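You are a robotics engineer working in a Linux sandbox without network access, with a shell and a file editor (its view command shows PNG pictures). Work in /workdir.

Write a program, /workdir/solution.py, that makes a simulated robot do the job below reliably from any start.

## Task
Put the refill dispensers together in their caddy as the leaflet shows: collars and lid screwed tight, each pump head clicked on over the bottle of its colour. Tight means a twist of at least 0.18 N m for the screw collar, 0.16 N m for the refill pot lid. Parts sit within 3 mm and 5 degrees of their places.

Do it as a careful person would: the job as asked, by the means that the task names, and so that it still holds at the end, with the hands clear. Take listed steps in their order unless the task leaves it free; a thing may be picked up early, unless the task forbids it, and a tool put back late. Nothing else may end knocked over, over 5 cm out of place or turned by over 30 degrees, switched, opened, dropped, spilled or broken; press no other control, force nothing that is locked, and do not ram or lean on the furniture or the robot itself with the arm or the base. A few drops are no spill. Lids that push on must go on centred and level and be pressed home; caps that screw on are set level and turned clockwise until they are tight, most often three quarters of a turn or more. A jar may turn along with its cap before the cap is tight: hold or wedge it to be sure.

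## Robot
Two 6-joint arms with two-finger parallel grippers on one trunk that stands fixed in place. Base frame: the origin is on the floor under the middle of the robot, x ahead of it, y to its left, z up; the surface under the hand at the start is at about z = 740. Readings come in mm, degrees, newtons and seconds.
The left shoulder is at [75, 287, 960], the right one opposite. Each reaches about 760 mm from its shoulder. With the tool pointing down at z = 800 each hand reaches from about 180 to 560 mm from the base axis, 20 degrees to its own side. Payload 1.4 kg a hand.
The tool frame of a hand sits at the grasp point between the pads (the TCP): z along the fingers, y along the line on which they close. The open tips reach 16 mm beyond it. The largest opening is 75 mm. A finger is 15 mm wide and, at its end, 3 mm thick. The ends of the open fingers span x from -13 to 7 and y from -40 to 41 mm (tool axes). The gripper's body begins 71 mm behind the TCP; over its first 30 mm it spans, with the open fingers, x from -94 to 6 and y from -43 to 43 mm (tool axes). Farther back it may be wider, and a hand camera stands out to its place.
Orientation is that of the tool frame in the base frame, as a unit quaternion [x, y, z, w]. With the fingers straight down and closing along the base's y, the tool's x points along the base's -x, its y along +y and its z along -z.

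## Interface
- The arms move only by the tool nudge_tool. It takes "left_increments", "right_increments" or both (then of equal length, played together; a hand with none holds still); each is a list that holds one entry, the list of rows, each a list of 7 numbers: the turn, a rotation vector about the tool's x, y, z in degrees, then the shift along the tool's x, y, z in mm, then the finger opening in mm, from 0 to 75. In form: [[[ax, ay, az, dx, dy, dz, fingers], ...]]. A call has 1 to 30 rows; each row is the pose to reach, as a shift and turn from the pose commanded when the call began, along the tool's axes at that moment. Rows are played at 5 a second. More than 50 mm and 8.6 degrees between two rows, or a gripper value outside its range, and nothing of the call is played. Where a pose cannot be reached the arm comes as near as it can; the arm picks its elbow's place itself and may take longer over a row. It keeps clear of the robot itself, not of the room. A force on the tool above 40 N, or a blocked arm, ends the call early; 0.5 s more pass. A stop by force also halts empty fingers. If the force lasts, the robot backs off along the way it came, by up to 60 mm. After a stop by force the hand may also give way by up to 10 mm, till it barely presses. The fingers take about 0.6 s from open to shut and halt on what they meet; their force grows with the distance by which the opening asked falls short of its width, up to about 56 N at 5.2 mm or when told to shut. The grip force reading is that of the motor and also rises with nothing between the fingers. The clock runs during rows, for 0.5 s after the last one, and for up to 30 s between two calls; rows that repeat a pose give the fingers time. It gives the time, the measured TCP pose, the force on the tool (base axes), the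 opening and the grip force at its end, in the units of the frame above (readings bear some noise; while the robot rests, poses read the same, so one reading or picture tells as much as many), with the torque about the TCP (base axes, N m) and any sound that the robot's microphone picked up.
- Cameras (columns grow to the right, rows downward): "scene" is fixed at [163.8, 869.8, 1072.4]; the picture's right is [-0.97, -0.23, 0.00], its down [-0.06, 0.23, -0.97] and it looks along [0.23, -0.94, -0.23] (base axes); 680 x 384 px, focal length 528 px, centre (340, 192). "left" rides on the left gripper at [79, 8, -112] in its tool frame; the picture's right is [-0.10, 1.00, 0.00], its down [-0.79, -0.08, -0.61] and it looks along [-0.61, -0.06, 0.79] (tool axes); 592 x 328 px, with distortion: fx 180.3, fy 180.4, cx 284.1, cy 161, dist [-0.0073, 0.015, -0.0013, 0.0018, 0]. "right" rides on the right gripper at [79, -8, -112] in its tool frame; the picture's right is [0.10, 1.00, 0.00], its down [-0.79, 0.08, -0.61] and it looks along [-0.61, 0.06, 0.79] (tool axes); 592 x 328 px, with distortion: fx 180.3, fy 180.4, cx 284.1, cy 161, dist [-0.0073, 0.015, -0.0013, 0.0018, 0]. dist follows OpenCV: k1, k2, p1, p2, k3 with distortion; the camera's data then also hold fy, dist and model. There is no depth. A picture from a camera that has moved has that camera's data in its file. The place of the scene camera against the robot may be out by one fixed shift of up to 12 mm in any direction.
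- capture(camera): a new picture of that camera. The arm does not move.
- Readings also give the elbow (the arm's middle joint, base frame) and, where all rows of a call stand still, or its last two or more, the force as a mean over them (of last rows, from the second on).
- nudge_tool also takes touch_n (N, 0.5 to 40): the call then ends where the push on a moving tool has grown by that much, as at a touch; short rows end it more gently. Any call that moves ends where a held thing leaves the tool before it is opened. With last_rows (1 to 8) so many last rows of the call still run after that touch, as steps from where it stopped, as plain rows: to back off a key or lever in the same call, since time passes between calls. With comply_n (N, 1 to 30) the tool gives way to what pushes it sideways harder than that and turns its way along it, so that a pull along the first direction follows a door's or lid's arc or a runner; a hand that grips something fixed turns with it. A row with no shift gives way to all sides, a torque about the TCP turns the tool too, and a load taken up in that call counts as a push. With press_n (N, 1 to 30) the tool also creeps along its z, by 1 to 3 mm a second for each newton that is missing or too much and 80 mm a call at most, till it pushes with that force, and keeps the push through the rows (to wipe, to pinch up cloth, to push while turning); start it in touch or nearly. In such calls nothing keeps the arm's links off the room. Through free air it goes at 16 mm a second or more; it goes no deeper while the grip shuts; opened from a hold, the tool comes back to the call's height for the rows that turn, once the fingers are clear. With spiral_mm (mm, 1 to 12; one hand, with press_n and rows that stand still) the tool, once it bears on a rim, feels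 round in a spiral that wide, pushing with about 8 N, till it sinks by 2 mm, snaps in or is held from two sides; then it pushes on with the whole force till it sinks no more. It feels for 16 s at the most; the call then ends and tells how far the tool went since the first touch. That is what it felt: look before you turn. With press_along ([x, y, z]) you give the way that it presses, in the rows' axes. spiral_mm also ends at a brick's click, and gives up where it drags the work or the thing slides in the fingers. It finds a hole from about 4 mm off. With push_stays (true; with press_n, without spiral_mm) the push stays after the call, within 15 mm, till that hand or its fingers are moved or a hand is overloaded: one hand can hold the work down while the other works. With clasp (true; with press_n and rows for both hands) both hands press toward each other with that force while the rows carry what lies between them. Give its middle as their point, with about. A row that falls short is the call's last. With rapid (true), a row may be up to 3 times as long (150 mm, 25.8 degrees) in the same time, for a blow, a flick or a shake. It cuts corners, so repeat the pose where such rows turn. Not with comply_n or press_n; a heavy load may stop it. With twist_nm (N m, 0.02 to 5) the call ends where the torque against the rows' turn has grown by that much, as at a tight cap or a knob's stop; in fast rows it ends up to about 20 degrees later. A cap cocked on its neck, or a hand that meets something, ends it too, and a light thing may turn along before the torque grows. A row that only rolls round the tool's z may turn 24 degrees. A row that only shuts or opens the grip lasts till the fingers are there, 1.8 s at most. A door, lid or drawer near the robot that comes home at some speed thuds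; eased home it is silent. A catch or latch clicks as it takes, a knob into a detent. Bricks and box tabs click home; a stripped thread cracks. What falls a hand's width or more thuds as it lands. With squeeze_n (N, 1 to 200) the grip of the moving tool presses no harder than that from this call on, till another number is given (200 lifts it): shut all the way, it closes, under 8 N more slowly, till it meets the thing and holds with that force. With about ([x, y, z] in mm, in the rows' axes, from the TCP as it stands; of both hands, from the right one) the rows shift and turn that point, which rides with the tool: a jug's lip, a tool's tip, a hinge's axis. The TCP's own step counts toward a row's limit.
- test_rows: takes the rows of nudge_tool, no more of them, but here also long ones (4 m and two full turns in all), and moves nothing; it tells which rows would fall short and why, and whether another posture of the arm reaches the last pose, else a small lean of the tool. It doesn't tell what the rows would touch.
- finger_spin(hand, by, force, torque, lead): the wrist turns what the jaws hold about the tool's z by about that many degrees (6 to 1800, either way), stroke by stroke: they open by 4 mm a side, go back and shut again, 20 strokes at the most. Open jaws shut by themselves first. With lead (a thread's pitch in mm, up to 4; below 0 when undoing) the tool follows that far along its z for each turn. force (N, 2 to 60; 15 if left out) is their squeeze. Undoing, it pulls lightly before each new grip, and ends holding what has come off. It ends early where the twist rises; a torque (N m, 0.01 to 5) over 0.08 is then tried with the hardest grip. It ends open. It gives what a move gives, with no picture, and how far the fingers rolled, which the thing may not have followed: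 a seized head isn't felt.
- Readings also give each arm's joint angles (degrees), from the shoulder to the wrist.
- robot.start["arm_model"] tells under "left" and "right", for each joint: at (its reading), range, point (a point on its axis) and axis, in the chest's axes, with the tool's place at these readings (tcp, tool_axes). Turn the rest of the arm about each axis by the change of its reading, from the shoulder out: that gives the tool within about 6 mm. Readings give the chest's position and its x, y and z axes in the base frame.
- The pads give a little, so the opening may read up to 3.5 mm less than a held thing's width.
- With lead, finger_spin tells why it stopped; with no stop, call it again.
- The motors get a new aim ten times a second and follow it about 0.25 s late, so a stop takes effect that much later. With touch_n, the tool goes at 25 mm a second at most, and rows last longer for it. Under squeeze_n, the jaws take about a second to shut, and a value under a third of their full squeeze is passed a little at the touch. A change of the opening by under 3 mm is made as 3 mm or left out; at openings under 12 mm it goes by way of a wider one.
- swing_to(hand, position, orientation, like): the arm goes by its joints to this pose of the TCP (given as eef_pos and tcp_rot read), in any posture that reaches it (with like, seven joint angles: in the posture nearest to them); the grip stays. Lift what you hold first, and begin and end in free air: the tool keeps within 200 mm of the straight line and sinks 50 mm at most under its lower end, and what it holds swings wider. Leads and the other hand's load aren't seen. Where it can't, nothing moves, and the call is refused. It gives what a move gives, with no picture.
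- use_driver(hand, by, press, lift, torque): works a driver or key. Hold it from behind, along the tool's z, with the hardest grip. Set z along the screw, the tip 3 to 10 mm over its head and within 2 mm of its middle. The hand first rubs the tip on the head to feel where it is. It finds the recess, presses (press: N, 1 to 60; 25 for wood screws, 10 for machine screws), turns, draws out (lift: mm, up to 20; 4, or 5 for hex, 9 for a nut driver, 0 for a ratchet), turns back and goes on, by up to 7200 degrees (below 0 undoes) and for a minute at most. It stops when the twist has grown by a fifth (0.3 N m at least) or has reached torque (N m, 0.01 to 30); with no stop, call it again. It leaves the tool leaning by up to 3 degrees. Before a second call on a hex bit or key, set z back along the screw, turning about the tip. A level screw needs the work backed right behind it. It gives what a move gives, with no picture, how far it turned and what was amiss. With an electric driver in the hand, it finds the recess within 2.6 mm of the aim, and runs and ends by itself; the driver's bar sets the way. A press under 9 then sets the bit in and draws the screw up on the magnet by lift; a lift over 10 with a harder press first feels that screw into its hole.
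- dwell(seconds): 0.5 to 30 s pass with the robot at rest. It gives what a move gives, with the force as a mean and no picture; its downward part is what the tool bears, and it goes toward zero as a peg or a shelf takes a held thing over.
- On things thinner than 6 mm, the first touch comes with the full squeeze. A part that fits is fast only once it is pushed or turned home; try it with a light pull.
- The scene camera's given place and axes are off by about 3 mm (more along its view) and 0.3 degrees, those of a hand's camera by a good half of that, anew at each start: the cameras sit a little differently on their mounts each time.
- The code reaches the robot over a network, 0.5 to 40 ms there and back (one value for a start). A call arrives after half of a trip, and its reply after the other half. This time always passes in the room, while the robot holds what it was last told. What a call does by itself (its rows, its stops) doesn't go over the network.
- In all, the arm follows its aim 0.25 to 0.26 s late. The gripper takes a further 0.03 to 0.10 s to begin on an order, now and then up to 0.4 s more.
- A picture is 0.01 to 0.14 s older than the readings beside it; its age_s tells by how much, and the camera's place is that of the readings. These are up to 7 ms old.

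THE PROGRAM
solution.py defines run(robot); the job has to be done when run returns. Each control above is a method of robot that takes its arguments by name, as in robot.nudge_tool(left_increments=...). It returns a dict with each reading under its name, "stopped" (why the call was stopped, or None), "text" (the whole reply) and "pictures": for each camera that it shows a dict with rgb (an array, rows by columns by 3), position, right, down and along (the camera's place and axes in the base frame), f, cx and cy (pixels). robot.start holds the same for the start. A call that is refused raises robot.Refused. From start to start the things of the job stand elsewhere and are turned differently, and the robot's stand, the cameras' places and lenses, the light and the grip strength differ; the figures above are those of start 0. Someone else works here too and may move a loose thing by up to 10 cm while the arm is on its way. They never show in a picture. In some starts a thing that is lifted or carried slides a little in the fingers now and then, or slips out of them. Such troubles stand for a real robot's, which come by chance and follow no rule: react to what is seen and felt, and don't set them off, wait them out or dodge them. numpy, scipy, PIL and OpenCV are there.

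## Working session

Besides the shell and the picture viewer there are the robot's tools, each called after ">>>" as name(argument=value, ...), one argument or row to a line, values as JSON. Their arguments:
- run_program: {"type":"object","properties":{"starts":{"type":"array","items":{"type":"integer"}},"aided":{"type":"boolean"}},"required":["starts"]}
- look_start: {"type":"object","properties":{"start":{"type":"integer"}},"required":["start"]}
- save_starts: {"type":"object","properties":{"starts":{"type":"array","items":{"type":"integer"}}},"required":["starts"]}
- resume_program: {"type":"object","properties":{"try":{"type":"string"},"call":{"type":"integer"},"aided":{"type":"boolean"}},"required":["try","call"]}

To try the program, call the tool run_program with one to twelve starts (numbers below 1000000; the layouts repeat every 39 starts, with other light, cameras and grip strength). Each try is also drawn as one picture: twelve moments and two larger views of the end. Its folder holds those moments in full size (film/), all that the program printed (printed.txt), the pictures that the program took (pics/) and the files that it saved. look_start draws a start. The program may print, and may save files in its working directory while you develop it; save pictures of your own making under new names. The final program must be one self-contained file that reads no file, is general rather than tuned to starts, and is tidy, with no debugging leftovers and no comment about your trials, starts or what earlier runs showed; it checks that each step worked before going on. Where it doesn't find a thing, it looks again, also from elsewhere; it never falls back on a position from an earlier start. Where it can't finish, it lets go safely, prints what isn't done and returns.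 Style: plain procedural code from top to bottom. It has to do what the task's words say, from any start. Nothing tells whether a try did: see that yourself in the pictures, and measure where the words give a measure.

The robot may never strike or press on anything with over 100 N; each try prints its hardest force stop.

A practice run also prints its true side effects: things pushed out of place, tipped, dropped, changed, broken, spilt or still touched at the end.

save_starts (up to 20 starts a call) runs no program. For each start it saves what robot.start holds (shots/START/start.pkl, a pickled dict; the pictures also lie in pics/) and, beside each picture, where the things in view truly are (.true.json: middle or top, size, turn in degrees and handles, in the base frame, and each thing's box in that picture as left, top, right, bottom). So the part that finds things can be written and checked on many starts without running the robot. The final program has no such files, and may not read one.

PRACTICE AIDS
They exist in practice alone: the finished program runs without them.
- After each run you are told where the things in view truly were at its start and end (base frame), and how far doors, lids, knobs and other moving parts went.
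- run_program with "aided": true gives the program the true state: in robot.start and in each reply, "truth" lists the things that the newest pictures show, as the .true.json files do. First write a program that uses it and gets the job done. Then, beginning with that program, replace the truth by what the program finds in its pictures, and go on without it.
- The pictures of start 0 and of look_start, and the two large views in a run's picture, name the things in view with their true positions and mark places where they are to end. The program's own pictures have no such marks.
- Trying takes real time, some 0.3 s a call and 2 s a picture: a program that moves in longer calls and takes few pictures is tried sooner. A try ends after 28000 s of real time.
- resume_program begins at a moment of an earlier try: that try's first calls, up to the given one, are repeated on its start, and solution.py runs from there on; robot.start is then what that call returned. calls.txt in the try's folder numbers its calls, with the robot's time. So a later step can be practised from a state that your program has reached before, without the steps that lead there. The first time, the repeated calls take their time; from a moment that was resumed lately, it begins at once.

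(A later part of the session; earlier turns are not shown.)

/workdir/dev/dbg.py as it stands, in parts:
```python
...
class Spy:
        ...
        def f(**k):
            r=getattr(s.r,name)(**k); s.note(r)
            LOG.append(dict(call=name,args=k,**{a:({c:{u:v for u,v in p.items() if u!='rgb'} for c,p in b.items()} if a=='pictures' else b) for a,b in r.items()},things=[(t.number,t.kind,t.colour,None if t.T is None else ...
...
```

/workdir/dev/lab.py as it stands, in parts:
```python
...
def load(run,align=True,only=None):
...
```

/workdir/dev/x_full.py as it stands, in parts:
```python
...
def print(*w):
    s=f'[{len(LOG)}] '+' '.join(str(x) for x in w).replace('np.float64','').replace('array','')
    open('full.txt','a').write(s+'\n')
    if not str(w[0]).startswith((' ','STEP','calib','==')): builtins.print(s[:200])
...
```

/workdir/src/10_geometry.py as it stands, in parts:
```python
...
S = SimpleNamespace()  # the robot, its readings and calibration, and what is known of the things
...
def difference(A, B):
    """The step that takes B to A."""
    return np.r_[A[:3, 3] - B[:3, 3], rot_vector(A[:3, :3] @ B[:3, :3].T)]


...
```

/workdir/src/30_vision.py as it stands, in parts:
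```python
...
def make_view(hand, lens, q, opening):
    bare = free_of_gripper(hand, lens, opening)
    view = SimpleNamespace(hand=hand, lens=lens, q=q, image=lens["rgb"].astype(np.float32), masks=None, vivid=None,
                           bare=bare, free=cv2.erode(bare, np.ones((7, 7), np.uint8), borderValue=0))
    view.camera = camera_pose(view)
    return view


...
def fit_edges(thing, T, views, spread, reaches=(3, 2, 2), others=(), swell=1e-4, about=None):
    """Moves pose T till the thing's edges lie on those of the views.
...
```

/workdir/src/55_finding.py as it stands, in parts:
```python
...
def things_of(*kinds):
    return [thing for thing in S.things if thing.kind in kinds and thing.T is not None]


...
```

```bash
cd /workdir; cat src/75_screwing.py src/80_job.py; cat dev/dbg.py dev/x_full.py dev/build.py
```

```text
# ---------------------------------------------------------------- screwing

LEAD = 3.0
TIGHT = 0.29  # N m, well above what is asked for and well below what strips a thread


def stroke_range(hand, cap, pitch):
    """The longest run of grip yaws, in the cap's frame, over which the hand can turn it."""
    outward = bearing(cap.T[:3, 3] - shoulder(hand)) - bearing(cap.T[:, 0])
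    runs = [[]]
    for yaw in outward + np.arange(-105, 106, 7.5):
        if stance_cost(hand, cap.T @ grip_pose(cap.kind, yaw, pitch), GRIP[cap.kind][0] + 11, 16, stack_at(cap.T)) < 2.5:
            runs[-1].append(yaw)
        else:
            runs.append([])
    run = max(runs, key=len) or [0]
    return run[0], run[-1]


def best_strokes(cap):
    """The hand and pitch that turn the cap farthest in one stroke, and the yaws at the stroke's ends."""
    options = [(hand, pitch, *stroke_range(hand, cap, pitch)) for hand in SIDE for pitch in (0, 8, 15, 22, 30)]
    hand, pitch, last, first = max(options, key=lambda o: min(o[3] - o[2], 150) - 1.5 * o[1] + 20 * (o[0] == S.working) - 200 * (o[3] - o[2] < 20))
    if first - last < 20:
        raise Mishap("no hand can turn it there")
    return hand, pitch, last, first


def arc(hand, cap, pitch, start, end, step, force=0.0):
    """The joints that take the hand round the cap's axis between two yaws, pushing down with a force."""
    rows = []
    for yaw in np.linspace(start, end, int(abs(end - start) / step) + 2)[1:]:
        grip = grip_pose(cap.kind, yaw, pitch)
        q = joints_at(hand, cap.T @ grip)
        rows.append(q + lead_for(hand, q, -UP * force, inverse(grip)[:3, 3]))
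    return rows


def yaw_on(hand, cap, near):
    """The hand's yaw in the cap's frame."""
    return near + wrap(bearing((inverse(cap.T) @ tool(hand))[:, 1]) - 90 - near)


def twist_of(hand):
    """The clockwise twist with which the hand turns, without the joints' friction."""
    return S.reading[hand + "_ft_torque"][2] - 0.04


def tighten(hand, cap, pitch, yaw, last):
    """Turns on in small steps, pressing down so that the caddy stays; tells whether the cap got tight."""
    firm = 0
    while yaw - 4 > last - 8 and firm < 2:
        rows = arc(hand, cap, pitch, yaw, yaw - 3.6, 1.5, 7.0)
        play(hand, rows + rows[-1:])
        yaw = yaw_on(hand, cap, yaw)
        note("   tighten", round(yaw, 1), round(twist_of(hand), 2), S.reading[hand + "_ft_torque"])
        firm = firm + 1 if twist_of(hand) > TIGHT else 0
    return firm == 2


def screw(cap):
    """Turns a cap that sits on its neck clockwise, stroke by stroke, till it is tight."""
    hand, pitch, last, first = best_strokes(cap)
    note("  strokes", hand, pitch, round(last), round(first))
    size, turn, tight = GRIP[cap.kind][0], 0.0, False
    travel(hand, raised(cap.T @ grip_pose(cap.kind, first, pitch), 30), size + 11)
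    sight_pocket(look(hand), cap.seat[0])
    while not tight:
        if turn > 1400:
            raise Mishap("it turns without getting tight")
        settle(hand, cap.T @ grip_pose(cap.kind, first, pitch), 1.0, tries=3)
        shut_on(hand, size, 45)
        rows = arc(hand, cap, pitch, first, last, 7 if turn < 400 else 4, 2.5)
        stopped = play(hand, rows + rows[-1:], twist_nm=0.15)
        yaw = yaw_on(hand, cap, (first + last) / 2)
        note("  stroke", round(turn + first - yaw), stopped, round(twist_of(hand), 2), difference(tool(hand), cap.T @ grip_pose(cap.kind, yaw, pitch))[:3], width(hand))
        if stopped or twist_of(hand) > 0.15:
            tight = tighten(hand, cap, pitch, yaw, last)
            yaw = yaw_on(hand, cap, yaw)
        turn += first - yaw
        height = max(cap.seat[1] - LEAD * (first - yaw) / 360, HOME[cap.kind])
        cap.T, cap.seat = raised(cap.T, height - cap.seat[1]), (cap.seat[0], height)
        relax(hand)
        set_fingers(hand, size + 11)
        if not tight:
            play(hand, arc(hand, cap, pitch, yaw, first, 8))
    withdraw(hand, 45)
# ---------------------------------------------------------------- the job

COLOURS = ("green", "blue", "pink", "gold")  # of the jars, pocket by pocket
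# Heights of a part's foot over the pocket's floor: where it may catch, where it comes to rest, and where it ends.
CATCH = {"bottle": 22, "pot": 22, "insert": 32, "collar": 95, "lid": 56, "head": 122.5}
REST = {"bottle": 0, "pot": 0, "insert": 14, "collar": 88, "lid": 50, "head": 119}
HOME = {"bottle": 0, "pot": 0, "insert": 14, "collar": 82, "lid": 45, "head": 114}
# The heights at which it halts on its way down, and the force with which it is felt in.
HOVER = {"bottle": (47, 27), "pot": (47, 27), "insert": (114, 102, 83, 38), "collar": (138, 126, 112),
         "lid": (78, 62), "head": (147, 129)}
FEEL = {"bottle": 4.5, "pot": 4.5, "insert": 2.5, "collar": 3.5, "lid": 3.5, "head": 2.5}
# Where it is tried in turn, along the camera's view and across it.
TRIALS = ((0, 0), (2.5, 0), (-2.5, 0), (0, 2.2), (0, -2.2), (4.5, 0), (-4.5, 0))


def parts_in(pocket):
    return [thing for thing in S.things if thing.seat is not None and thing.seat[0] == pocket]


def sight_pocket(view, pocket):
    """Measures where the caddy and the jar in a pocket stand; gives the pose of that jar's foot or of the pocket."""
    seen = refit(S.caddy, [view], standing(S.caddy, 3))
    follow_caddy()
    axis = seat_at(pocket, 0)
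    for jar in parts_in(pocket):
        if jar.kind in JARS and refit(jar, [view], standing(jar, 1)):
            axis[:2, 3], seen = jar.T[:2, 3], seen or jar.match > 0.6
    if not seen:
        raise Mishap("the caddy is not where it was")
    for part in parts_in(pocket):
        part.T = raised(axis, part.seat[1])
    return axis


def height_over(hand, base):
    return held_pose(hand)[2, 3] - base[2, 3]


def bring_over(hand, pocket, turn):
    """Holds a part high over its pocket, and has the caddy looked for where it is not below."""
    thing = S.holding[hand]
    tops = [part.seat[1] + 2 * middle_of(part.kind)[2] for part in S.things if part.seat is not None]
    for _ in range(3):
        high = drawn_in(hand, seat_at(pocket, max(HOVER[thing.kind][0], max(tops, default=0) + 10)) @ turn @ inverse(thing.held))
        if high is None:
            raise Mishap("the caddy is out of reach")
        travel(hand, high)
        if refit(S.caddy, [look(hand)], standing(S.caddy, 4), (6, 4, 3, 2, 2)):
            break
        locate_caddy()


def descend(hand, base):
    """Lowers the held part to just over where it may catch; tells whether nothing has held it up."""
    return all(hold_at(hand, raised(base, height), 1.2) for height in HOVER[S.holding[hand].kind][1:])


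def feel_in(hand, base):
    """Lowers the held part, circling where it catches; tells whether it has come to rest in its place."""
    kind = S.holding[hand].kind
    catch, rest, force = CATCH[kind], REST[kind], FEEL[kind]
    through = catch - min(3.5, (catch - rest) / 2)
    bear(hand, raised(base, catch - 2), force - 1.5)
    note("  touch", difference(held_pose(hand), base))
    for radii in ((0.5, 2.5), (2.5, 4.5)):
        bear(hand, raised(base, catch), force, radii, 3)
        note("  wiggle", difference(held_pose(hand), base))
        if height_over(hand, base) < through:
            break
    height = through + 1
    while rest + 1 < height_over(hand, base) < height - 1:
        height = height_over(hand, base)
        bear(hand, pose([*held_pose(hand)[:2, 3], base[2, 3] + max(height - 6, rest)], base[:3, :3]), force - 0.5, (1, 1), 1)
        note("  down", difference(held_pose(hand), base))
    return height_over(hand, base) < min(rest + 6, through)


def press_on(hand, base):
    """Sets the held head on its stem and presses where it sinks; tells whether it has snapped on."""
    touch = raised(base, CATCH["head"] - 2)
    bear(hand, touch, 1.5)
    note("  touch", difference(held_pose(hand), base))
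    top = height_over(hand, base)
    bear(hand, touch, FEEL["head"], (0.5, 2.5), 3)
    note("  wiggle", difference(held_pose(hand), base))
    for force in (8, 13, 17, 21):
        bear(hand, pose([*held_pose(hand)[:2, 3], base[2, 3] + REST["head"]], base[:3, :3]), force)
        note("  press", force, difference(held_pose(hand), base), "snap" in S.reading["text"])
        sunk = top - height_over(hand, base)
        if "snap" in S.reading["text"] or force < 20 and sunk > 8.5:
            return True
        if sunk < 0.17 * force:
            break
    return False


def check_seat(thing, pocket, height):
    """Looks, if need be also from elsewhere, whether a part sits at this height in its pocket; gives its turn there."""
    thing.seat = pocket, height
    follow_caddy()
    for angle in (None, 0, 50):
        view = look(S.working) if angle is None else look_at(centre(thing), 170, parts_in(pocket), slant(angle))
        sight_pocket(view, pocket)
        seat = thing.T
        seen = refit(thing, [view], [0.5, 0.5, 3, 1, 1, standing(thing, 2)[5]]) and thing.match > 0.55
        miss, thing.T = difference(thing.T, seat), seat
        note("  seat", seen, miss)
        if seen and abs(miss[2]) < 5:
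            return miss[5]
    thing.seat = None
    raise Mishap("it does not sit in its place")


def place_caddy():
    """Stands the caddy where both hands can work on it."""
    if not S.front_known:
        locate_caddy()
        find_front()
        S.front_known = True
    plan = fetch(S.caddy, caddy_places, False)
    set_down(plan.hand, plan.goal, plan.goal)
    locate_caddy()


def put_in(thing, pocket):
    """Puts a jar into its pocket, an insert into its bottle, a cap on its neck or a head on its stem."""
    kind = thing.kind
    plan = fetch(thing, lambda: [(0, seat_at(pocket, REST[kind]))], True)
    hand = plan.hand
    bring_over(hand, pocket, plan.turn)
    for ahead, aside in TRIALS:
        travel(hand, seat_at(pocket, HOVER[kind][0]) @ plan.turn @ inverse(thing.held))
        base = sight_pocket(check_load(hand), pocket) @ plan.turn
        if descend(hand, base):
            base = sight_pocket(look(hand) if kind == "insert" else check_load(hand), pocket) @ plan.turn
            base = pose(rot_z(bearing(tool(hand)[:, 1]) - 90) @ [ahead, aside, 0]) @ base
            hold_at(hand, raised(base, CATCH[kind] + 3))
            note("  hover", difference(held_pose(hand), base))
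            if press_on(hand, base) if kind == "head" else feel_in(hand, base):
                break
        relax(hand)
        withdraw(hand, HOVER[kind][0] - height_over(hand, base))
    else:
        raise Mishap("it does not go in")
    relax(hand)
    thing.seat = pocket, (HOME if kind == "head" else REST)[kind]
    let_go(hand, 55 if kind == "bottle" else 40)


def set_in(thing, pocket):
    """Puts a part in its place unless it is there already, and checks it; gives its turn against that place."""
    if thing.seat is None:
        put_in(thing, pocket)
    return check_seat(thing, *thing.seat)


def screw_on(cap, pocket):
    set_in(cap, pocket)
    screw(cap)
    check_seat(cap, pocket, HOME[cap.kind])


def click_on(head, pocket):
    """Clicks a head on and turns it till its nozzle points to the caddy's front."""
    for _ in range(4):
        askew = set_in(head, pocket)
        if abs(askew) < 2.5:
            return
        options = stances(head, [(0, head.T)], True, True)
        if not options:
            break
        hand, grip = min(options, key=lambda option: options[option][0] + 2 * (option[0] != S.working))
        as_it_is = turned(head.T @ grip_pose("head", *grip), head.T[:3, 3], askew * UP)
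        travel(hand, raised(as_it_is, 25), 30)
        settle(hand, as_it_is, 0.8)
        shut_on(hand, GRIP["head"][0], 15)
        creep(hand, turned(tool(hand), head.T[:3, 3], -askew * UP))
        relax(hand)
        set_fingers(hand, 30)
        withdraw(hand, 40)
    raise Mishap("its nozzle does not point to the front")


def next_of(kind, colour=None):
    """A part of this kind that is not yet in the caddy; one whose place is known comes first."""
    loose = [thing for thing in S.things if thing.kind == kind and colour in (None, thing.colour) and thing.seat is None]
    return min(loose, key=lambda thing: np.inf if thing.T is None else thing.T[0, 3])


def look_round():
    """Calibrates the arms and finds the furniture and the parts."""
    views, T = learn_the_arms()
    learn_wood(views)
    S.caddy = new_thing("caddy", T)
    find_furniture(views)
    for T in rack_places():
        new_thing("insert", T, "white")
    for kind, colour in ([("bottle", colour) for colour in COLOURS[:3]] + [(kind, "gold") for kind in ("pot", "lid") + 3 * ("collar",)]
                         + [("head", colour) for colour in COLOURS[:3]]):
        find(new_thing(kind, None, colour), views)


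def stand_back():
    """Lets go of what a hand still holds, as low over the table as it can, and parks the hands."""
    for hand in SIDE:
        thing = S.holding[hand]
        if thing is not None:
            thing.T = held_pose(hand)
            for _, T in free_places(thing, thing.T[:3, :3], room_map(thing), 1):
                set_down(hand, T, T)
    if S.working is not None:
        travel(S.working, parking_pose(S.working))


def achieve(what, step, *arguments):
    """Tries a step till it has worked, getting clear after each mishap; tells whether it has."""
    note("STEP", what)
    for S.attempt in range(6):
        try:
            if S.attempt and S.front_known:
                locate_caddy()
            step(*arguments)
            return True
        except Mishap as mishap:
            print(f"{what}: {mishap}")
        if not any(recover() for _ in range(3)):
            break
    return False


def run(robot):
    begin(robot)
    jars = (("pot", 3), ("bottle", 0), ("bottle", 1), ("bottle", 2))
    steps = [(f"the {COLOURS[pocket]} {kind} into its pocket", set_in, kind, COLOURS[pocket], pocket) for kind, pocket in jars]
    steps += [(f"an insert into the {COLOURS[pocket]} bottle", set_in, "insert", None, pocket) for pocket in range(3)]
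    steps += [(f"a collar on the {COLOURS[pocket]} bottle", screw_on, "collar", None, pocket) for pocket in range(3)]
    steps += [(f"the {COLOURS[pocket]} head on its bottle", click_on, "head", COLOURS[pocket], pocket) for pocket in range(3)]
    steps += [("the lid on the pot", screw_on, "lid", None, 3)]
    left = [what for what, *_ in steps]
    if achieve("looking round", look_round) and achieve("the caddy to a handy place", place_caddy):
        for what, step, kind, colour, pocket in steps:
            if not achieve(what, step, next_of(kind, colour), pocket):
                break
            left.remove(what)
    achieve("the hands clear", stand_back)
    print("Not done: " + "; ".join(left) if left else "All done.")
import pickle, time
LOG=[]; TRUTH={}
class Spy:
    def __init__(s,robot): s.r=robot; s.start=robot.start; s.Refused=robot.Refused; s.note(robot.start)
    def note(s,r):
        for t in r.get('truth',[]) or []:
            k=t['name']
            if k in('pump insert','screw collar','pump head'):
                TRUTH[k]=[u for u in TRUTH.get(k,[]) if np.linalg.norm(np.subtract(u['centre'],t['centre']))>15]+[t]
            else: TRUTH[k]=[t]
    def __getattr__(s,name):
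        def f(**k):
            r=getattr(s.r,name)(**k); s.note(r)
            LOG.append(dict(call=name,args=k,**{a:({c:{u:v for u,v in p.items() if u!='rgb'} for c,p in b.items()} if a=='pictures' else b) for a,b in r.items()},things=[(t.number,t.kind,t.colour,None if t.T is None else t.T.copy(),t.held,t.seat) for t in S.things if t.kind in RESTS] if name=='capture' else None,q={h:S.q[h]+S.slack[h] for h in S.q},opening=dict(S.opening),n=len(LOG)+1)); return r
        return f
def dump(**k):
    pickle.dump(dict(start={k:v for k,v in S.robot.start.items() if k!='pictures'},log=LOG,errors=getattr(S,'errors',None),truth=TRUTH,**k),open('log.pkl','wb'))
def truth_pose(t):
    return pose([t['centre'][0],t['centre'][1],t['foot_top_z'][0]],rot_z(t['yaw']))
np.set_printoptions(precision=2, suppress=True, linewidth=200)
def checkpoint(tag=''):
    n=len(LOG)+getattr(S,'calls0',0); d={k:v for k,v in vars(S).items() if k not in('robot','reading')}; d['calls0']=n
    pickle.dump(d,open(f'state_{n}.pkl','wb')); print('== checkpoint',n,tag,round(time.process_time()))
def restore(robot,run,n):
    begin(Spy(robot)); vars(S).update(pickle.load(open(f'/workdir/runs/{run}/state_{n}.pkl','rb')))
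    global NUMBERS; NUMBERS=itertools.count(1000)
import builtins, traceback
_lines=[]
def print(*w):
    s=f'[{len(LOG)}] '+' '.join(str(x) for x in w).replace('np.float64','').replace('array','')
    open('full.txt','a').write(s+'\n')
    if not str(w[0]).startswith((' ','STEP','calib','==')): builtins.print(s[:200])
def note(*w):
    if w[0]=='STEP': checkpoint(w[1])
    print(*w)
    if w[0] in('  refit','  load','  shut','  seat') and LOG[-1].get('truth'):
        pass
_run=run
def run(robot):
    try: _run(Spy(robot))
    except Exception: print('CRASH',traceback.format_exc()[-900:]); builtins.print(traceback.format_exc()[-700:])
    finally: dump(things=S.things)
"""build.py [extra files...] : solution.py = src/*.py + extras"""
import glob,sys
out=''.join(open(f).read().rstrip('\n')+'\n\n\n' for f in sorted(glob.glob('/workdir/src/*.py'))+sys.argv[1:]).rstrip('\n')+'\n'
compile(out,'solution.py','exec'); open('/workdir/solution.py','w').write(out); print(len(out.split('\n')),'lines')
```

```bash
cd /workdir; cat dev/calls.py; python3 dev/calls.py 026_start44 544 557 -q | cut -c1-260; grep -n "^\[5[45][0-9]\]" runs/026_start44/full.txt | cut -c1-200
```

```text
"""calls.py run first last [-t]: readings of the calls"""
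import sys,pickle,numpy as np
np.set_printoptions(precision=1,suppress=True,linewidth=200)
D=pickle.load(open(f'/workdir/runs/{sys.argv[1]}/log.pkl','rb'))
for l in D['log'][int(sys.argv[2])-1:int(sys.argv[3])]:
    if l['call']=='capture':
        if '-c' in sys.argv: print(l['n'],'capture',[(t['name'][-8:],t['centre'],t['yaw'],t['tilt']) for t in l.get('truth') or [] if any(k in t['name'] for k in sys.argv[sys.argv.index('-c')+1].split(','))])
        continue
    h=[k for k in l['args'] if 'incr' in k][0].split('_')[0]; r=np.array(l['args'][h+'_increments'][0])
    print(l['n'],h[0],len(r),r[-1],'|',np.array(l[h+'_eef_pos']),np.array(l[h+'_wrist_force']),l[h+'_width'],np.delete(l[h+'_joint angles'],2) if '-q' in sys.argv else '',[x[:330] for x in l['text'].split('\n') if not x.startswith(('time','left_','right_','chest'))])
544 r 4 [ 0.1 -0.   2.7 -0.1 -0.3  0.   0. ] | [317.9 109.9 852.8] [-1.9 -1.3  5.7] 29.0 [56.9 64.6 34.  77.1 89.1  7.1] ["right joints allow a turn about the tool's z of: [110.0, -130.0]"]
545 r 4 [ 0.1 -0.   2.1 -0.1 -0.2  0.   0. ] | [318.  110.  852.7] [-3.9 -4.3  4.8] 29.0 [56.7 64.7 33.8 77.3 89.1  8.7] ["right joints allow a turn about the tool's z of: [110.0, -130.0]"]
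546 r 4 [ 0.1 -0.   1.7 -0.1 -0.2  0.   0. ] | [318.1 110.  853. ] [3.6 6.1 8.2] 29.0 [56.6 64.3 34.5 76.8 89.2 10. ] ["right joints allow a turn about the tool's z of: [100.0, -130.0]"]
547 r 4 [ 0.  -0.   1.4 -0.1 -0.1  0.   0. ] | [318.  109.9 852.8] [-3.1 -4.7  4.4] 29.0 [56.5 64.3 34.7 76.8 89.  11. ] ["right joints allow a turn about the tool's z of: [100.0, -130.0]"]
548 r 4 [ 0.  -0.   1.2 -0.  -0.1  0.   0. ] | [318.  109.8 852.8] [2.1 3.1 8. ] 29.0 [56.4 63.8 35.6 76.2 89.  12. ] ["right joints allow a turn about the tool's z of: [100.0, -130.0]"]
549 r 4 [ -0.7  -1.   -2.4  -0.9   2.  -18.5   0. ] | [317.8 108.8 854.3] [-3.2 -4.  -0.2] 29.0 [56.3 63.5 36.  76.1 88.8 11.8] ["right joints allow a turn about the tool's z of: [100.0, -130.0]"]
550 r 2 [ 0.  0.  0.  0.  0.  0. 41.] | [318.1 109.3 854.1] [-2.3 -2.8 -0.5] 41.2 [56.3 63.6 35.7 76.2 88.8 11.7] ["right joints allow a turn about the tool's z of: [100.0, -130.0]"]
551 r 5 [ -0.2  -0.   -0.3  -1.7   0.8 -26.3  41. ] | [338.1 137.1 876.5] [-6.5 -9.1 -4.8] 41.2 [56.2 67.  23.7 76.9 88.8 11.8] ["right joints allow a turn about the tool's z of: [110.0, -130.0]"]
553 r 6 [ -1.6  -7.7   0.1 -33.4   5.2   5.4  41. ] | [339.5 136.9 872.3] [5.  7.5 0.7] 41.2 [56.  67.3 24.  76.5 88.8 11.9] ["right joints allow a turn about the tool's z of: [100.0, -130.0]"]
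554 r 6 [ -0.3  -4.6  -7.2  35.7 -11.4 -50.6  75. ] | [317.3  95.6 908.3] [5.  6.7 2.4] 75.1 [56.1 42.2 62.5 59.7 89.   5.3] ["right joints allow a turn about the tool's z of: [110.0, -120.0]"]
556 r 25 [  13.4   10.2   63.3  292.6 -276.6 -184.4   75. ] | [ 330.7 -340.6  996. ] [0.5 0.6 0.4] 75.1 [-9.2  6.4 93.6 76.1 89.9  3.8] ["right joints allow a turn about the tool's z of: [120.0, -130.0]"]
557 l 15 [   7.7  -11.    53.2  104.  -241.    77.8   75. ] | [276.   89.7 919.5] [ 0.6 -0.1  1.6] 75.1 [ 43.4   5.3 112.1  49.4  89.5   3.9] ["left joints allow a turn about the tool's z of: [130.0, -120.0]"]
327:[541]   stroke 731 True 0.07 [-3.16  0.03 -1.22] 29.6
328:[542]    tighten -22.3 0.16 [-0.03, 0.01, 0.2]
329:[543]    tighten -25.0 0.06 [-0.02, 0.03, 0.1]
330:[544]    tighten -27.1 0.18 [-0.1, -0.06, 0.22]
331:[545]    tighten -28.8 0.23 [-0.05, -0.06, 0.27]
332:[546]    tighten -30.2 0.27 [-0.18, 0.02, 0.31]
333:[547]    tighten -31.4 0.31 [-0.06, -0.02, 0.35]
334:[548]    tighten -32.5 0.31 [-0.22, -0.03, 0.35]
335:[552]   refit caddy 25 0.32 -0.0 [-2.39  0.54 -0.03 -0.    0.   -2.51]
336:[552]   refit bottle 66 0.41 0.014 [ 2.12 -0.66  0.06  0.    0.02 -0.09]
337:[552] a collar on the pink bottle: the caddy is not where it was
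338:[555]   refit caddy 40 0.39 -0.0 [ 3.84  0.57 -0.    0.    0.   -2.02]
```

```bash
cd /workdir; export OMP_NUM_THREADS=1 OPENBLAS_NUM_THREADS=1; cat tmp/o.py; rm -f tmp/a.png; python3 tmp/o.py 026_start44:552,555 | tail -5; sed -n 545,558p runs/026_start44/calls.txt | cut -c1-200
```

```text
"""o.py run n,n,.. [kind]: whole pictures with the known things' edges"""
exec(open('/workdir/dev/lab.py').read())
it=[]
for a in sys.argv[1:]:
    run,ns=a.split(':'); D=pickle.load(open(f'/workdir/runs/{run}/log.pkl','rb')); caps=[l['n'] for l in D['log'] if l['call']=='capture']
    ns=[min(caps,key=lambda c:abs(c-int(n))) for n in ns.split(',')]; D,V=load(run,False,ns)
    for v in V:
        S.things=[SimpleNamespace(number=t[0],kind=t[1],colour=t[2],T=t[3] if t[4] is None else tool_at(v.hand,v.q)@t[4],held=t[4],seat=t[5]) for t in v.things if t[3] is not None]
        it.append((overlay(v,[(t,t.T) for t in S.things],2,None,S.things)[:,130:-200],None,False,f'{run[-2:]} {v.n}'))
sheet(it,'/workdir/tmp/a.png',2 if len(it)<5 else 3,(854,656) if len(it)<5 else (640,492),.8)
545 1063.7 s nudge_tool
546 1065.1 s nudge_tool
547 1066.4 s nudge_tool
548 1067.7 s nudge_tool
549 1069.0 s nudge_tool
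550 1070.2 s nudge_tool
551 1071.7 s nudge_tool
552 1071.7 s capture
553 1073.5 s nudge_tool
554 1075.5 s nudge_tool
555 1075.5 s capture
556 1081.7 s nudge_tool
557 1085.2 s nudge_tool
558 1085.2 s capture
```

View /workdir/tmp/a.png

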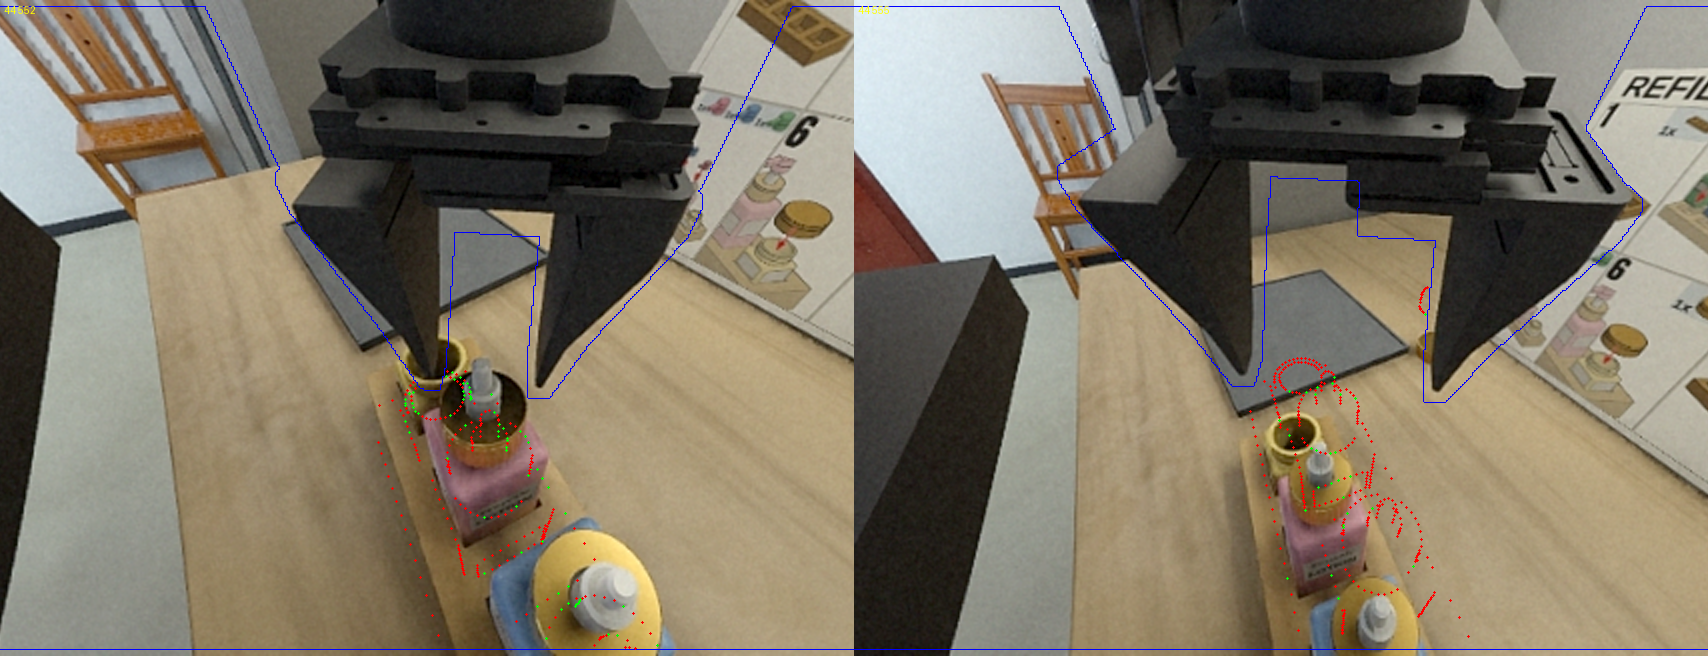

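```bash
cd /workdir; cat > solution.py <<'E'
import pickle, numpy as np
np.set_printoptions(precision=1,suppress=True,linewidth=200)
def run(robot):
    L=pickle.load(open('/workdir/runs/026_start44/log.pkl','rb'))['log']
    def show(t,r): print(t,round(r['time'],2),np.array(r['right_eef_pos']),np.delete(r['right_joint angles'],2),np.array(r['right_wrist_force']),r['stopped'])
    show('start',robot.start)
    for n in (551,553,554):
        show(n,robot.nudge_tool(**L[n-1]['args']))
        p=robot.capture(camera='right')['pictures']['right']; print('age',p.get('age_s'))
        for k in range(3): show(' dwell',robot.dwell(seconds=0.5+0.07*k))
E
```

```text
(no output)
```

>>> resume_program(
  try="026_start44",
  call=550,
)

```text
start 44: the program ran to its end; ended at 1085 s after 15 calls; force stops 0; side effects: none; picture: runs/027_start44/film.png
truly, at the start (base frame, mm): bottle caddy middle [443.0, 62.0, 755.0], turned -95.0 degrees; cleanser dispenser middle [460.0, 285.0, 795.0], turned -90.0 degrees; pump insert middle [480.0, -135.0, 812.0], turned -90.0 degrees; toner dispenser middle [460.0, 415.0, 795.0], turned -90.0 degrees; pump insert middle [480.0, -205.0, 812.0], turned -90.0 degrees; lotion dispenser middle [571.0, 306.0, 787.0], turned 39.0 degrees; pump insert middle [480.0, -275.0, 812.0], turned -90.0 degrees; refill pot middle [389.0, 383.0, 776.0], turned 100.0 degrees; screw collar middle [410.0, -135.0, 756.0], turned -90.0 degrees; pump head middle [375.0, -203.0, 757.0], turned 147.0 degrees; screw collar middle [435.0, -201.0, 756.0], turned -96.0 degrees; pump head middle [347.0, -275.0, 757.0], turned -90.0 degrees; screw collar middle [423.0, -284.0, 756.0], turned 42.0 degrees; pump head middle [303.0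, -174.0, 749.0], turned 61.0 degrees; refill pot lid middle [541.0, 226.0, 748.0], turned -99.0 degrees; pump board middle [415.0, -205.0, 789.0], turned -90.0 degrees
truly, at the end (base frame, mm): bottle caddy middle [322.0, 62.0, 755.0], turned 81.0 degrees; cleanser dispenser middle [307.0, -30.0, 795.0], turned -101.0 degrees; pump insert middle [326.0, 92.0, 816.0], turned -116.0 degrees; toner dispenser middle [317.0, 32.0, 795.0], turned 171.0 degrees; pump insert middle [317.0, 31.0, 816.0], turned -102.0 degrees; lotion dispenser middle [327.0, 93.0, 795.0], turned -101.0 degrees; pump insert middle [307.0, -29.0, 816.0], turned -88.0 degrees; refill pot middle [337.0, 154.0, 776.0], turned -9.0 degrees; screw collar middle [307.0, -30.0, 838.0], turned 131.0 degrees; pump head middle [374.0, -203.0, 757.0], turned 147.0 degrees; screw collar middle [327.0, 93.0, 838.0], turned -61.0 degrees; pump head middle [346.0, -275.0, 757.0], turned -90.0 degrees; screw collar middle [317.0, 32.0, 838.0], turned -69.0 degrees; pump head middle [303.0, -174.0, 749.0], turned 61.0 degrees; refill pot lid middle [541.0, 226.0, 748.0], turned -99.0 degrees; bottle board middle [415.0, 350.0, 745.0], turned -90.0 degrees
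start 1070.2 [318.3 109.4 854. ] [56.3 63.6 35.7 76.2 88.8 11.7] [-2.2 -4.2  0. ] None
551 1071.7 [336.1 134.9 877.8] [56.2 66.4 24.6 77.2 88.8 11.8] [ -6.8 -11.4  -3.2] None
age 0.029
 dwell 1072.8 [336.9 136.3 880. ] [56.2 66.4 24.1 77.2 88.8 11.8] [ -7.1 -10.   -4.4] None
 dwell 1073.9 [337.  136.3 880.1] [56.2 66.4 24.1 77.2 88.8 11.8] [-6.3 -9.1 -4.5] None
 dwell 1075.0 [337.1 136.4 880.1] [56.2 66.4 24.  77.2 88.8 11.8] [-6.8 -9.  -3.8] None
553 1076.8 [340.1 138.5 874.6] [56.  67.3 23.4 76.6 88.9 12. ] [-6.5 -9.7 -1. ] None
age 0.039
 dwell 1077.8 [341.3 138.1 875.5] [55.9 67.3 23.4 76.6 88.8 12. ] [-0.9 -2.4 -0.6] None
 dwell 1078.9 [341.3 138.1 875.5] [55.9 67.3 23.4 76.5 88.8 12. ] [-2.3 -2.5 -0.5] None
 dwell 1080.1 [341.4 138.1 875.5] [55.9 67.3 23.3 76.5 88.8 12. ] [-1.3 -2.  -0.4] None
554 1082.0 [315.4  92.4 907. ] [56.1 42.3 62.6 60.5 89.   5.4] [ 8.5 12.   3. ] None
age 0.05
 dwell 1083.0 [316.6  94.4 906.9] [56.1 42.3 62.6 59.9 89.   5.4] [ 7.7 11.7  2.8] None
 dwell 1084.1 [315.4  92.8 905. ] [56.1 42.3 63.1 59.9 89.   5.4] [ 7.5 10.9  1.6] None
 dwell 1085.2 [315.4  92.8 905.1] [56.1 42.2 63.1 59.9 89.   5.4] [ 7.7 10.8  2.1] None
```

```bash
cd /workdir; export OMP_NUM_THREADS=1 OPENBLAS_NUM_THREADS=1; ls runs/027_start44 runs/027_start44/pics; cat dev/view.py | head -30; python3 - <<'E'
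import pickle,numpy as np
np.set_printoptions(precision=1,suppress=True,linewidth=200)
L=pickle.load(open('/workdir/runs/026_start44/log.pkl','rb'))['log']
for n in (549,551,553,554): 
    l=L[n-1]; print(n,l['text'][:1500].replace('\n',' | ') if n==551 else '', l['right_elbow'], l['left_eef_pos'], l['right_ft_torque'])
    print(np.array(l['args']['right_increments'][0]))
E
```

```text
runs/027_start44:
calls.txt
film
film.png
pics
printed.txt
solution.py

runs/027_start44/pics:
604_right.json
604_right.png
609_right.json
609_right.png
614_right.json
614_right.png
from PIL import Image, ImageDraw
def sheet(items,out,cols=3,size=(600,600),gamma=0.75):
    M=Image.new('RGB',(size[0]*cols,size[1]*((len(items)+cols-1)//cols)))
    for i,it in enumerate(items):
        im=Image.open(it[0]).convert('RGB') if isinstance(it[0],str) else Image.fromarray(it[0])
        if len(it)>2 and it[2]: im=im.rotate(180)
        if it[1]: im=im.crop(it[1])
        k=min(size[0]/im.width,size[1]/im.height); im=im.resize((int(im.width*k),int(im.height*k)),Image.BICUBIC)
        im=im.point(lambda v:int(255*(v/255)**gamma))
        if len(it)>3: ImageDraw.Draw(im).text((4,4),str(it[3]),fill=(255,255,0))
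        M.paste(im,(size[0]*(i%cols),size[1]*(i//cols)))
    M.save(out)
def pic_files(run):
    import glob
    fs=sorted((int(f.split('/')[-1].split('_')[0]),f) for f in glob.glob(f'/workdir/runs/{run}/pics/*.png'))
    ns=[int(l.split()[0]) for l in open(f'/workdir/runs/{run}/calls.txt') if 'capture' in l]
    fs=[f for n,f in fs if n>0]
    return dict(zip(ns[len(ns)-len(fs):],fs))
549  [202.1, -87.0, 1078.0] [318.8, 347.5, 997.3] [-0.05, -0.06, 0.08]
[[ -0.3  -0.3  -0.8  -0.4   0.7  -6.2   0. ]
 [ -0.5  -0.7  -1.6  -0.6   1.4 -12.3   0. ]
 [ -0.7  -1.   -2.4  -0.9   2.  -18.5   0. ]
 [ -0.7  -1.   -2.4  -0.9   2.  -18.5   0. ]]
551 time: 1071.7 | left_eef_pos: [318.8, 347.5, 997.3] | left_tcp_rot: [-0.12, 0.993, 0.0, 0.006] | left_wrist_force: [-0.9, -0.1, -0.4] | left_ft_torque: [0.02, 0.0, -0.02] | left_width: 75.1 | left_gripper_force: 0.0 | left_joint angles: [-10.9, 7.0, 0.0, 93.1, 79.2, 89.9, 2.8] | left_elbow: [111.0, 309.9, 1222.0] | right_eef_pos: [338.1, 137.1, 876.5] | right_tcp_rot: [-0.377, 0.92, 0.068, 0.083] | right_wrist_force: [-6.5, -9.1, -4.8] | right_ft_torque: [0.81, -0.58, 0.0] | right_width: 41.2 | right_gripper_force: 0.0 | right_joint angles: [56.2, 67.0, 0.0, 23.7, 76.9, 88.8, 11.8] | right_elbow: [206.2, -82.1, 1063.0] | right joints allow a turn about the tool's z of: [110.0, -130.0] | chest position: [0.1, -0.1, 960.1] | chest axes: [[1.0, 0.0, 0.0], [0.0, 1.0, 0.0], [0.0, 0.0, 1.0]] [206.2, -82.1, 1063.0] [318.8, 347.5, 997.3] [0.81, -0.58, 0.0]
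[[ -0.   -0.   -0.   -0.2   0.1  -3.6  41. ]
 [ -0.1  -0.   -0.2  -0.8   0.4 -13.1  41. ]
 [ -0.2  -0.   -0.3  -1.5   0.7 -22.7  41. ]
 [ -0.2  -0.   -0.3  -1.7   0.8 -26.3  41. ]
 [ -0.2  -0.   -0.3  -1.7   0.8 -26.3  41. ]]
553  [207.0, -81.2, 1062.0] [318.8, 347.5, 997.3] [-0.06, 0.05, 0.0]
[[ -0.3  -1.5   0.   -6.6   1.    1.4  41. ]
 [ -0.6  -3.1   0.1 -13.3   2.1   2.7  41. ]
 [ -0.9  -4.6   0.1 -20.    3.1   3.8  41. ]
 [ -1.3  -6.2   0.1 -26.7   4.2   4.7  41. ]
 [ -1.6  -7.7   0.1 -33.4   5.2   5.4  41. ]
 [ -1.6  -7.7   0.1 -33.4   5.2   5.4  41. ]]
554  [170.0, -136.0, 1155.9] [318.7, 347.6, 997.3] [-0.1, 0.1, -0.05]
[[  0.    0.    0.    0.   -0.   -0.   75. ]
 [ -0.1  -1.1  -1.7   2.7  -1.4 -13.7  75. ]
 [ -0.3  -3.5  -5.5  21.6  -7.5 -40.7  75. ]
 [ -0.3  -4.6  -7.2  35.7 -11.4 -50.6  75. ]
 [ -0.3  -4.6  -7.2  35.7 -11.4 -50.6  75. ]
 [ -0.3  -4.6  -7.2  35.7 -11.4 -50.6  75. ]]
```

View /workdir/runs/027_start44/film.png

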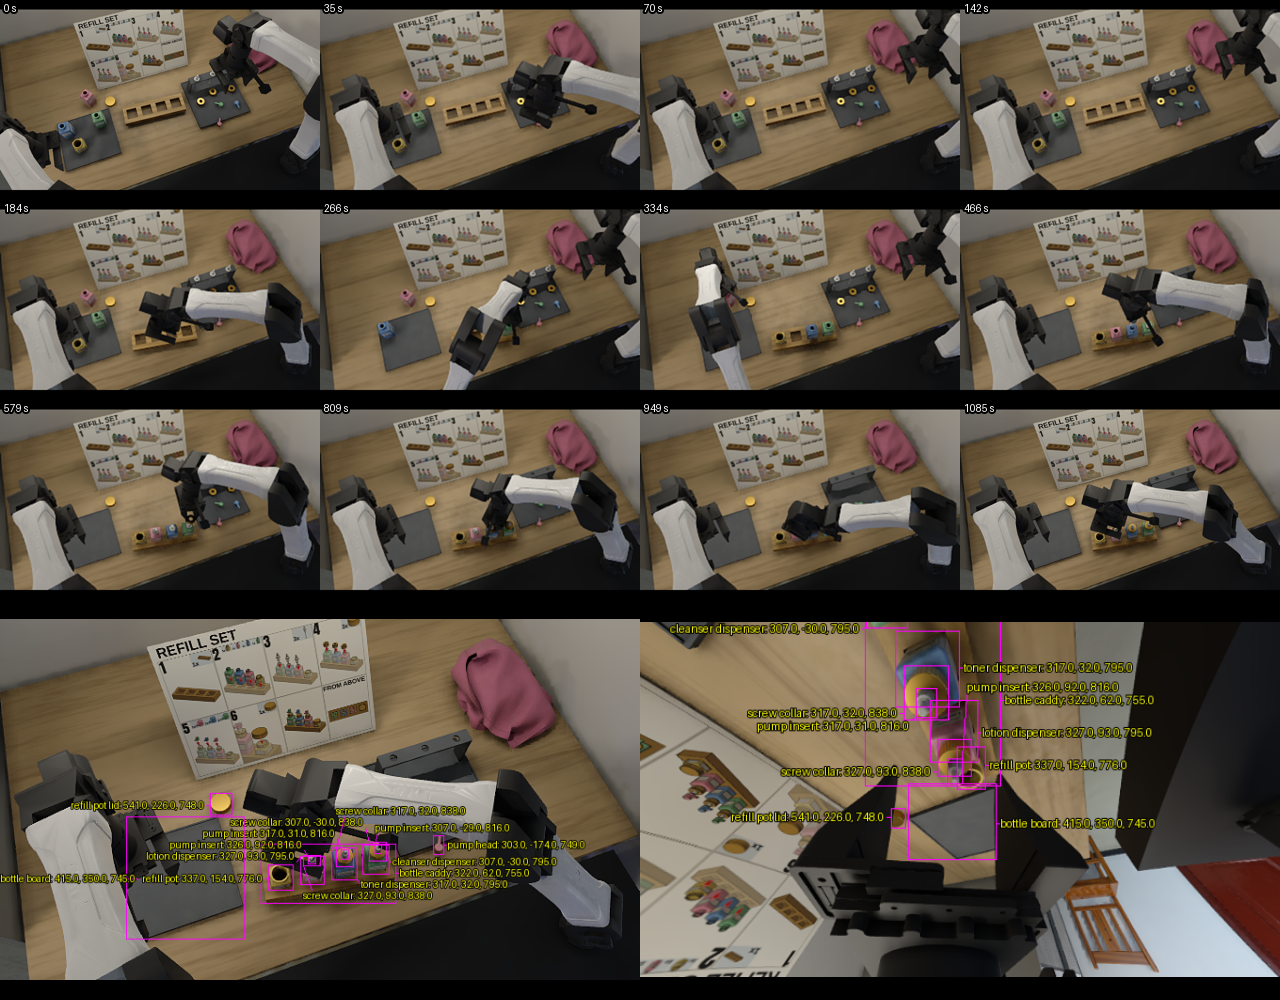

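```bash
cd /workdir; export OMP_NUM_THREADS=1 OPENBLAS_NUM_THREADS=1; cat dev/lab.py | head -40; cat > tmp/w.py <<'E'
exec(open('/workdir/dev/lab.py').read())
from PIL import Image
D,V=load('026_start44',False,[552,555])
print(S.zero)
Q={604:[56.2,66.4,24.6,77.2,88.8,11.8],609:[56.,67.3,23.4,76.6,88.9,12.],614:[56.1,42.3,62.6,60.5,89.,5.4]}
v=V[0]
S.things=[SimpleNamespace(number=t[0],kind=t[1],colour=t[2],T=t[3],held=None,seat=t[5]) for t in v.things if t[3] is not None]
caddy=things_of('caddy')[0]; others=[t for t in S.things if t is not caddy]
items=[(w.n,w.lens,w.q,41 if w.n<554 else 75) for w in V]+[(n,dict(v.lens,rgb=np.array(Image.open(f'/workdir/runs/027_start44/pics/{n}_right.png').convert('RGB'))),np.array(q),41 if n<614 else 75) for n,q in Q.items()]
for n,lens,q,op in items:
    res=[]
    for d4 in range(-12,13,2):
      for d3 in (-2,0,2):
        w=make_view('right',lens,q+[0,0,d3,d4,0,0],op); f=fit_edges(caddy,caddy.T,[w],[3,3,3,.5,.5,.5],(5,3,2),others)
        res.append((round(f.match,2),d3,d4,difference(f.T,caddy.T)))
    res.sort(key=lambda r:-r[0]); print(n,res[:2])
E
python3 tmp/w.py
```

```text
import glob, pickle, sys, time, os, json
for f in sorted(glob.glob('/workdir/src/*.py')): exec(compile(open(f).read(),f,'exec'))
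sys.path.insert(0,'/workdir/dev')
from view import *
np.set_printoptions(precision=2, suppress=True, linewidth=200)
def T_of(p,q): return pose(p,Rotation.from_quat(q).as_matrix())
def camT(p):
    R=np.array([p['right'],p['down'],p['along']]).T; U,_,V=np.linalg.svd(R); return pose(p['position'],U@V)
def overlay(view,items,k=3,crop=None,others=()):
    im=cv2.resize(view.lens['rgb'],None,fx=k,fy=k,interpolation=cv2.INTER_CUBIC)
    cs,_=cv2.findContours(cv2.resize(view.free,None,fx=k,fy=k,interpolation=cv2.INTER_NEAREST),cv2.RETR_LIST,cv2.CHAIN_APPROX_NONE); cv2.drawContours(im,cs,-1,(0,0,255),1)
    allp=[]
    for th,T in items:
        P,uv,n=visible_edges(view,th,T,[o for o in others if o is not th])
        if not len(P): continue
        d,s=nearest_edges(view.image,uv,n,2); allp.append(uv)
        for a,e,q in zip(uv,d,s): cv2.circle(im,tuple(np.round((a+.5)*k-.5).astype(int)),1 if k<5 else 2,(0,255,0) if abs(e)<.6 and q>10 else (255,0,0),-1)
    if crop and allp:
        uv=np.vstack(allp); lo=np.maximum(uv.min(0)-crop,0)*k; hi=(uv.max(0)+crop)*k; im=im[int(lo[1]):int(hi[1]),int(lo[0]):int(hi[0])]
    return np.ascontiguousarray(im[::-1,::-1])
def truths(st,L):
    TR={}
    for l in [st]+L:
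        for t in l.get('truth',[]): TR[t['name'],tuple(t['centre'])]=t
    return list(TR.values())
def load(run,align=True,only=None):
    D=pickle.load(open(f'/workdir/runs/{run}/log.pkl','rb'))
    S.zero={};S.stand={};S.flange={}; set_errors(D['errors']); V=[]; files=pic_files(run); w=dict(left=75,right=75)
    for l in D['log']:
        if l['call']=='capture':
            h=l['args']['camera']
            if h=='scene': continue
            if only and l['n'] not in only: continue
            if 'rgb' not in l['pictures'][h]: l['pictures'][h]['rgb']=np.array(Image.open(files[l['n']]).convert('RGB'))
            v=make_view(h,l['pictures'][h],l['q'][h],w[h]); v.n=l['n']; v.truth=l.get('truth'); v.things=l.get('things'); V.append(v)
        elif 'left_width' in l: w={h:l[h+'_width'] for h in SIDE}
    if align and D['truth']:
        t=D['truth']['bottle caddy'][0]; T=pose([*t['centre'][:2],740],rot_z(t['yaw']))
        fs=[s for s in (sight_caddy(v,[T]) for v in V[:22:3]) if s and np.linalg.norm(s.T[:3,3]-T[:3,3])<25]
        d=np.median([difference(s.T,T) for s in fs],0); d[2:5]=0; A=T@inverse(moved(T,d)); D['align']=A
{'left': array([ 1.33,  0.98, -0.46,  0.83, -0.05, -2.77]), 'right': array([-1.2 ,  1.74, -1.02,  4.42, -0.1 , -3.87])}
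552 [(np.float64(0.75), 2, 2, array([-4.46, -3.1 ,  6.32, -0.72,  0.8 , -0.26])), (np.float64(0.63), -2, 4, array([-0.76,  1.3 ,  5.68, -0.02, -1.21, -0.49]))]
555 [(np.float64(0.77), -2, -4, array([ 2.67,  6.22, -8.59,  0.49, -0.85, -0.95])), (np.float64(0.76), 0, -6, array([  2.58,   5.83, -16.78,   0.07,  -0.49,  -0.87]))]
604 [(np.float64(0.68), -2, 4, array([-1.52, -1.75,  6.22, -0.61, -1.09, -0.74])), (np.float64(0.61), 2, 2, array([-5.  , -3.43,  1.95, -0.58,  1.17, -0.63]))]
609 [(np.float64(0.83), 0, 2, array([-3.38, -2.81,  4.34, -1.22,  0.44, -0.39])), (np.float64(0.82), 2, 0, array([-2.25, -1.78, -3.7 , -1.45,  0.44, -0.39]))]
614 [(np.float64(0.81), -2, -6, array([  1.79,   6.21, -17.88,  -0.22,  -0.4 ,  -0.8 ])), (np.float64(0.5), 0, -6, array([-2.41,  1.15, -3.48, -0.29,  1.57, -0.39]))]
```

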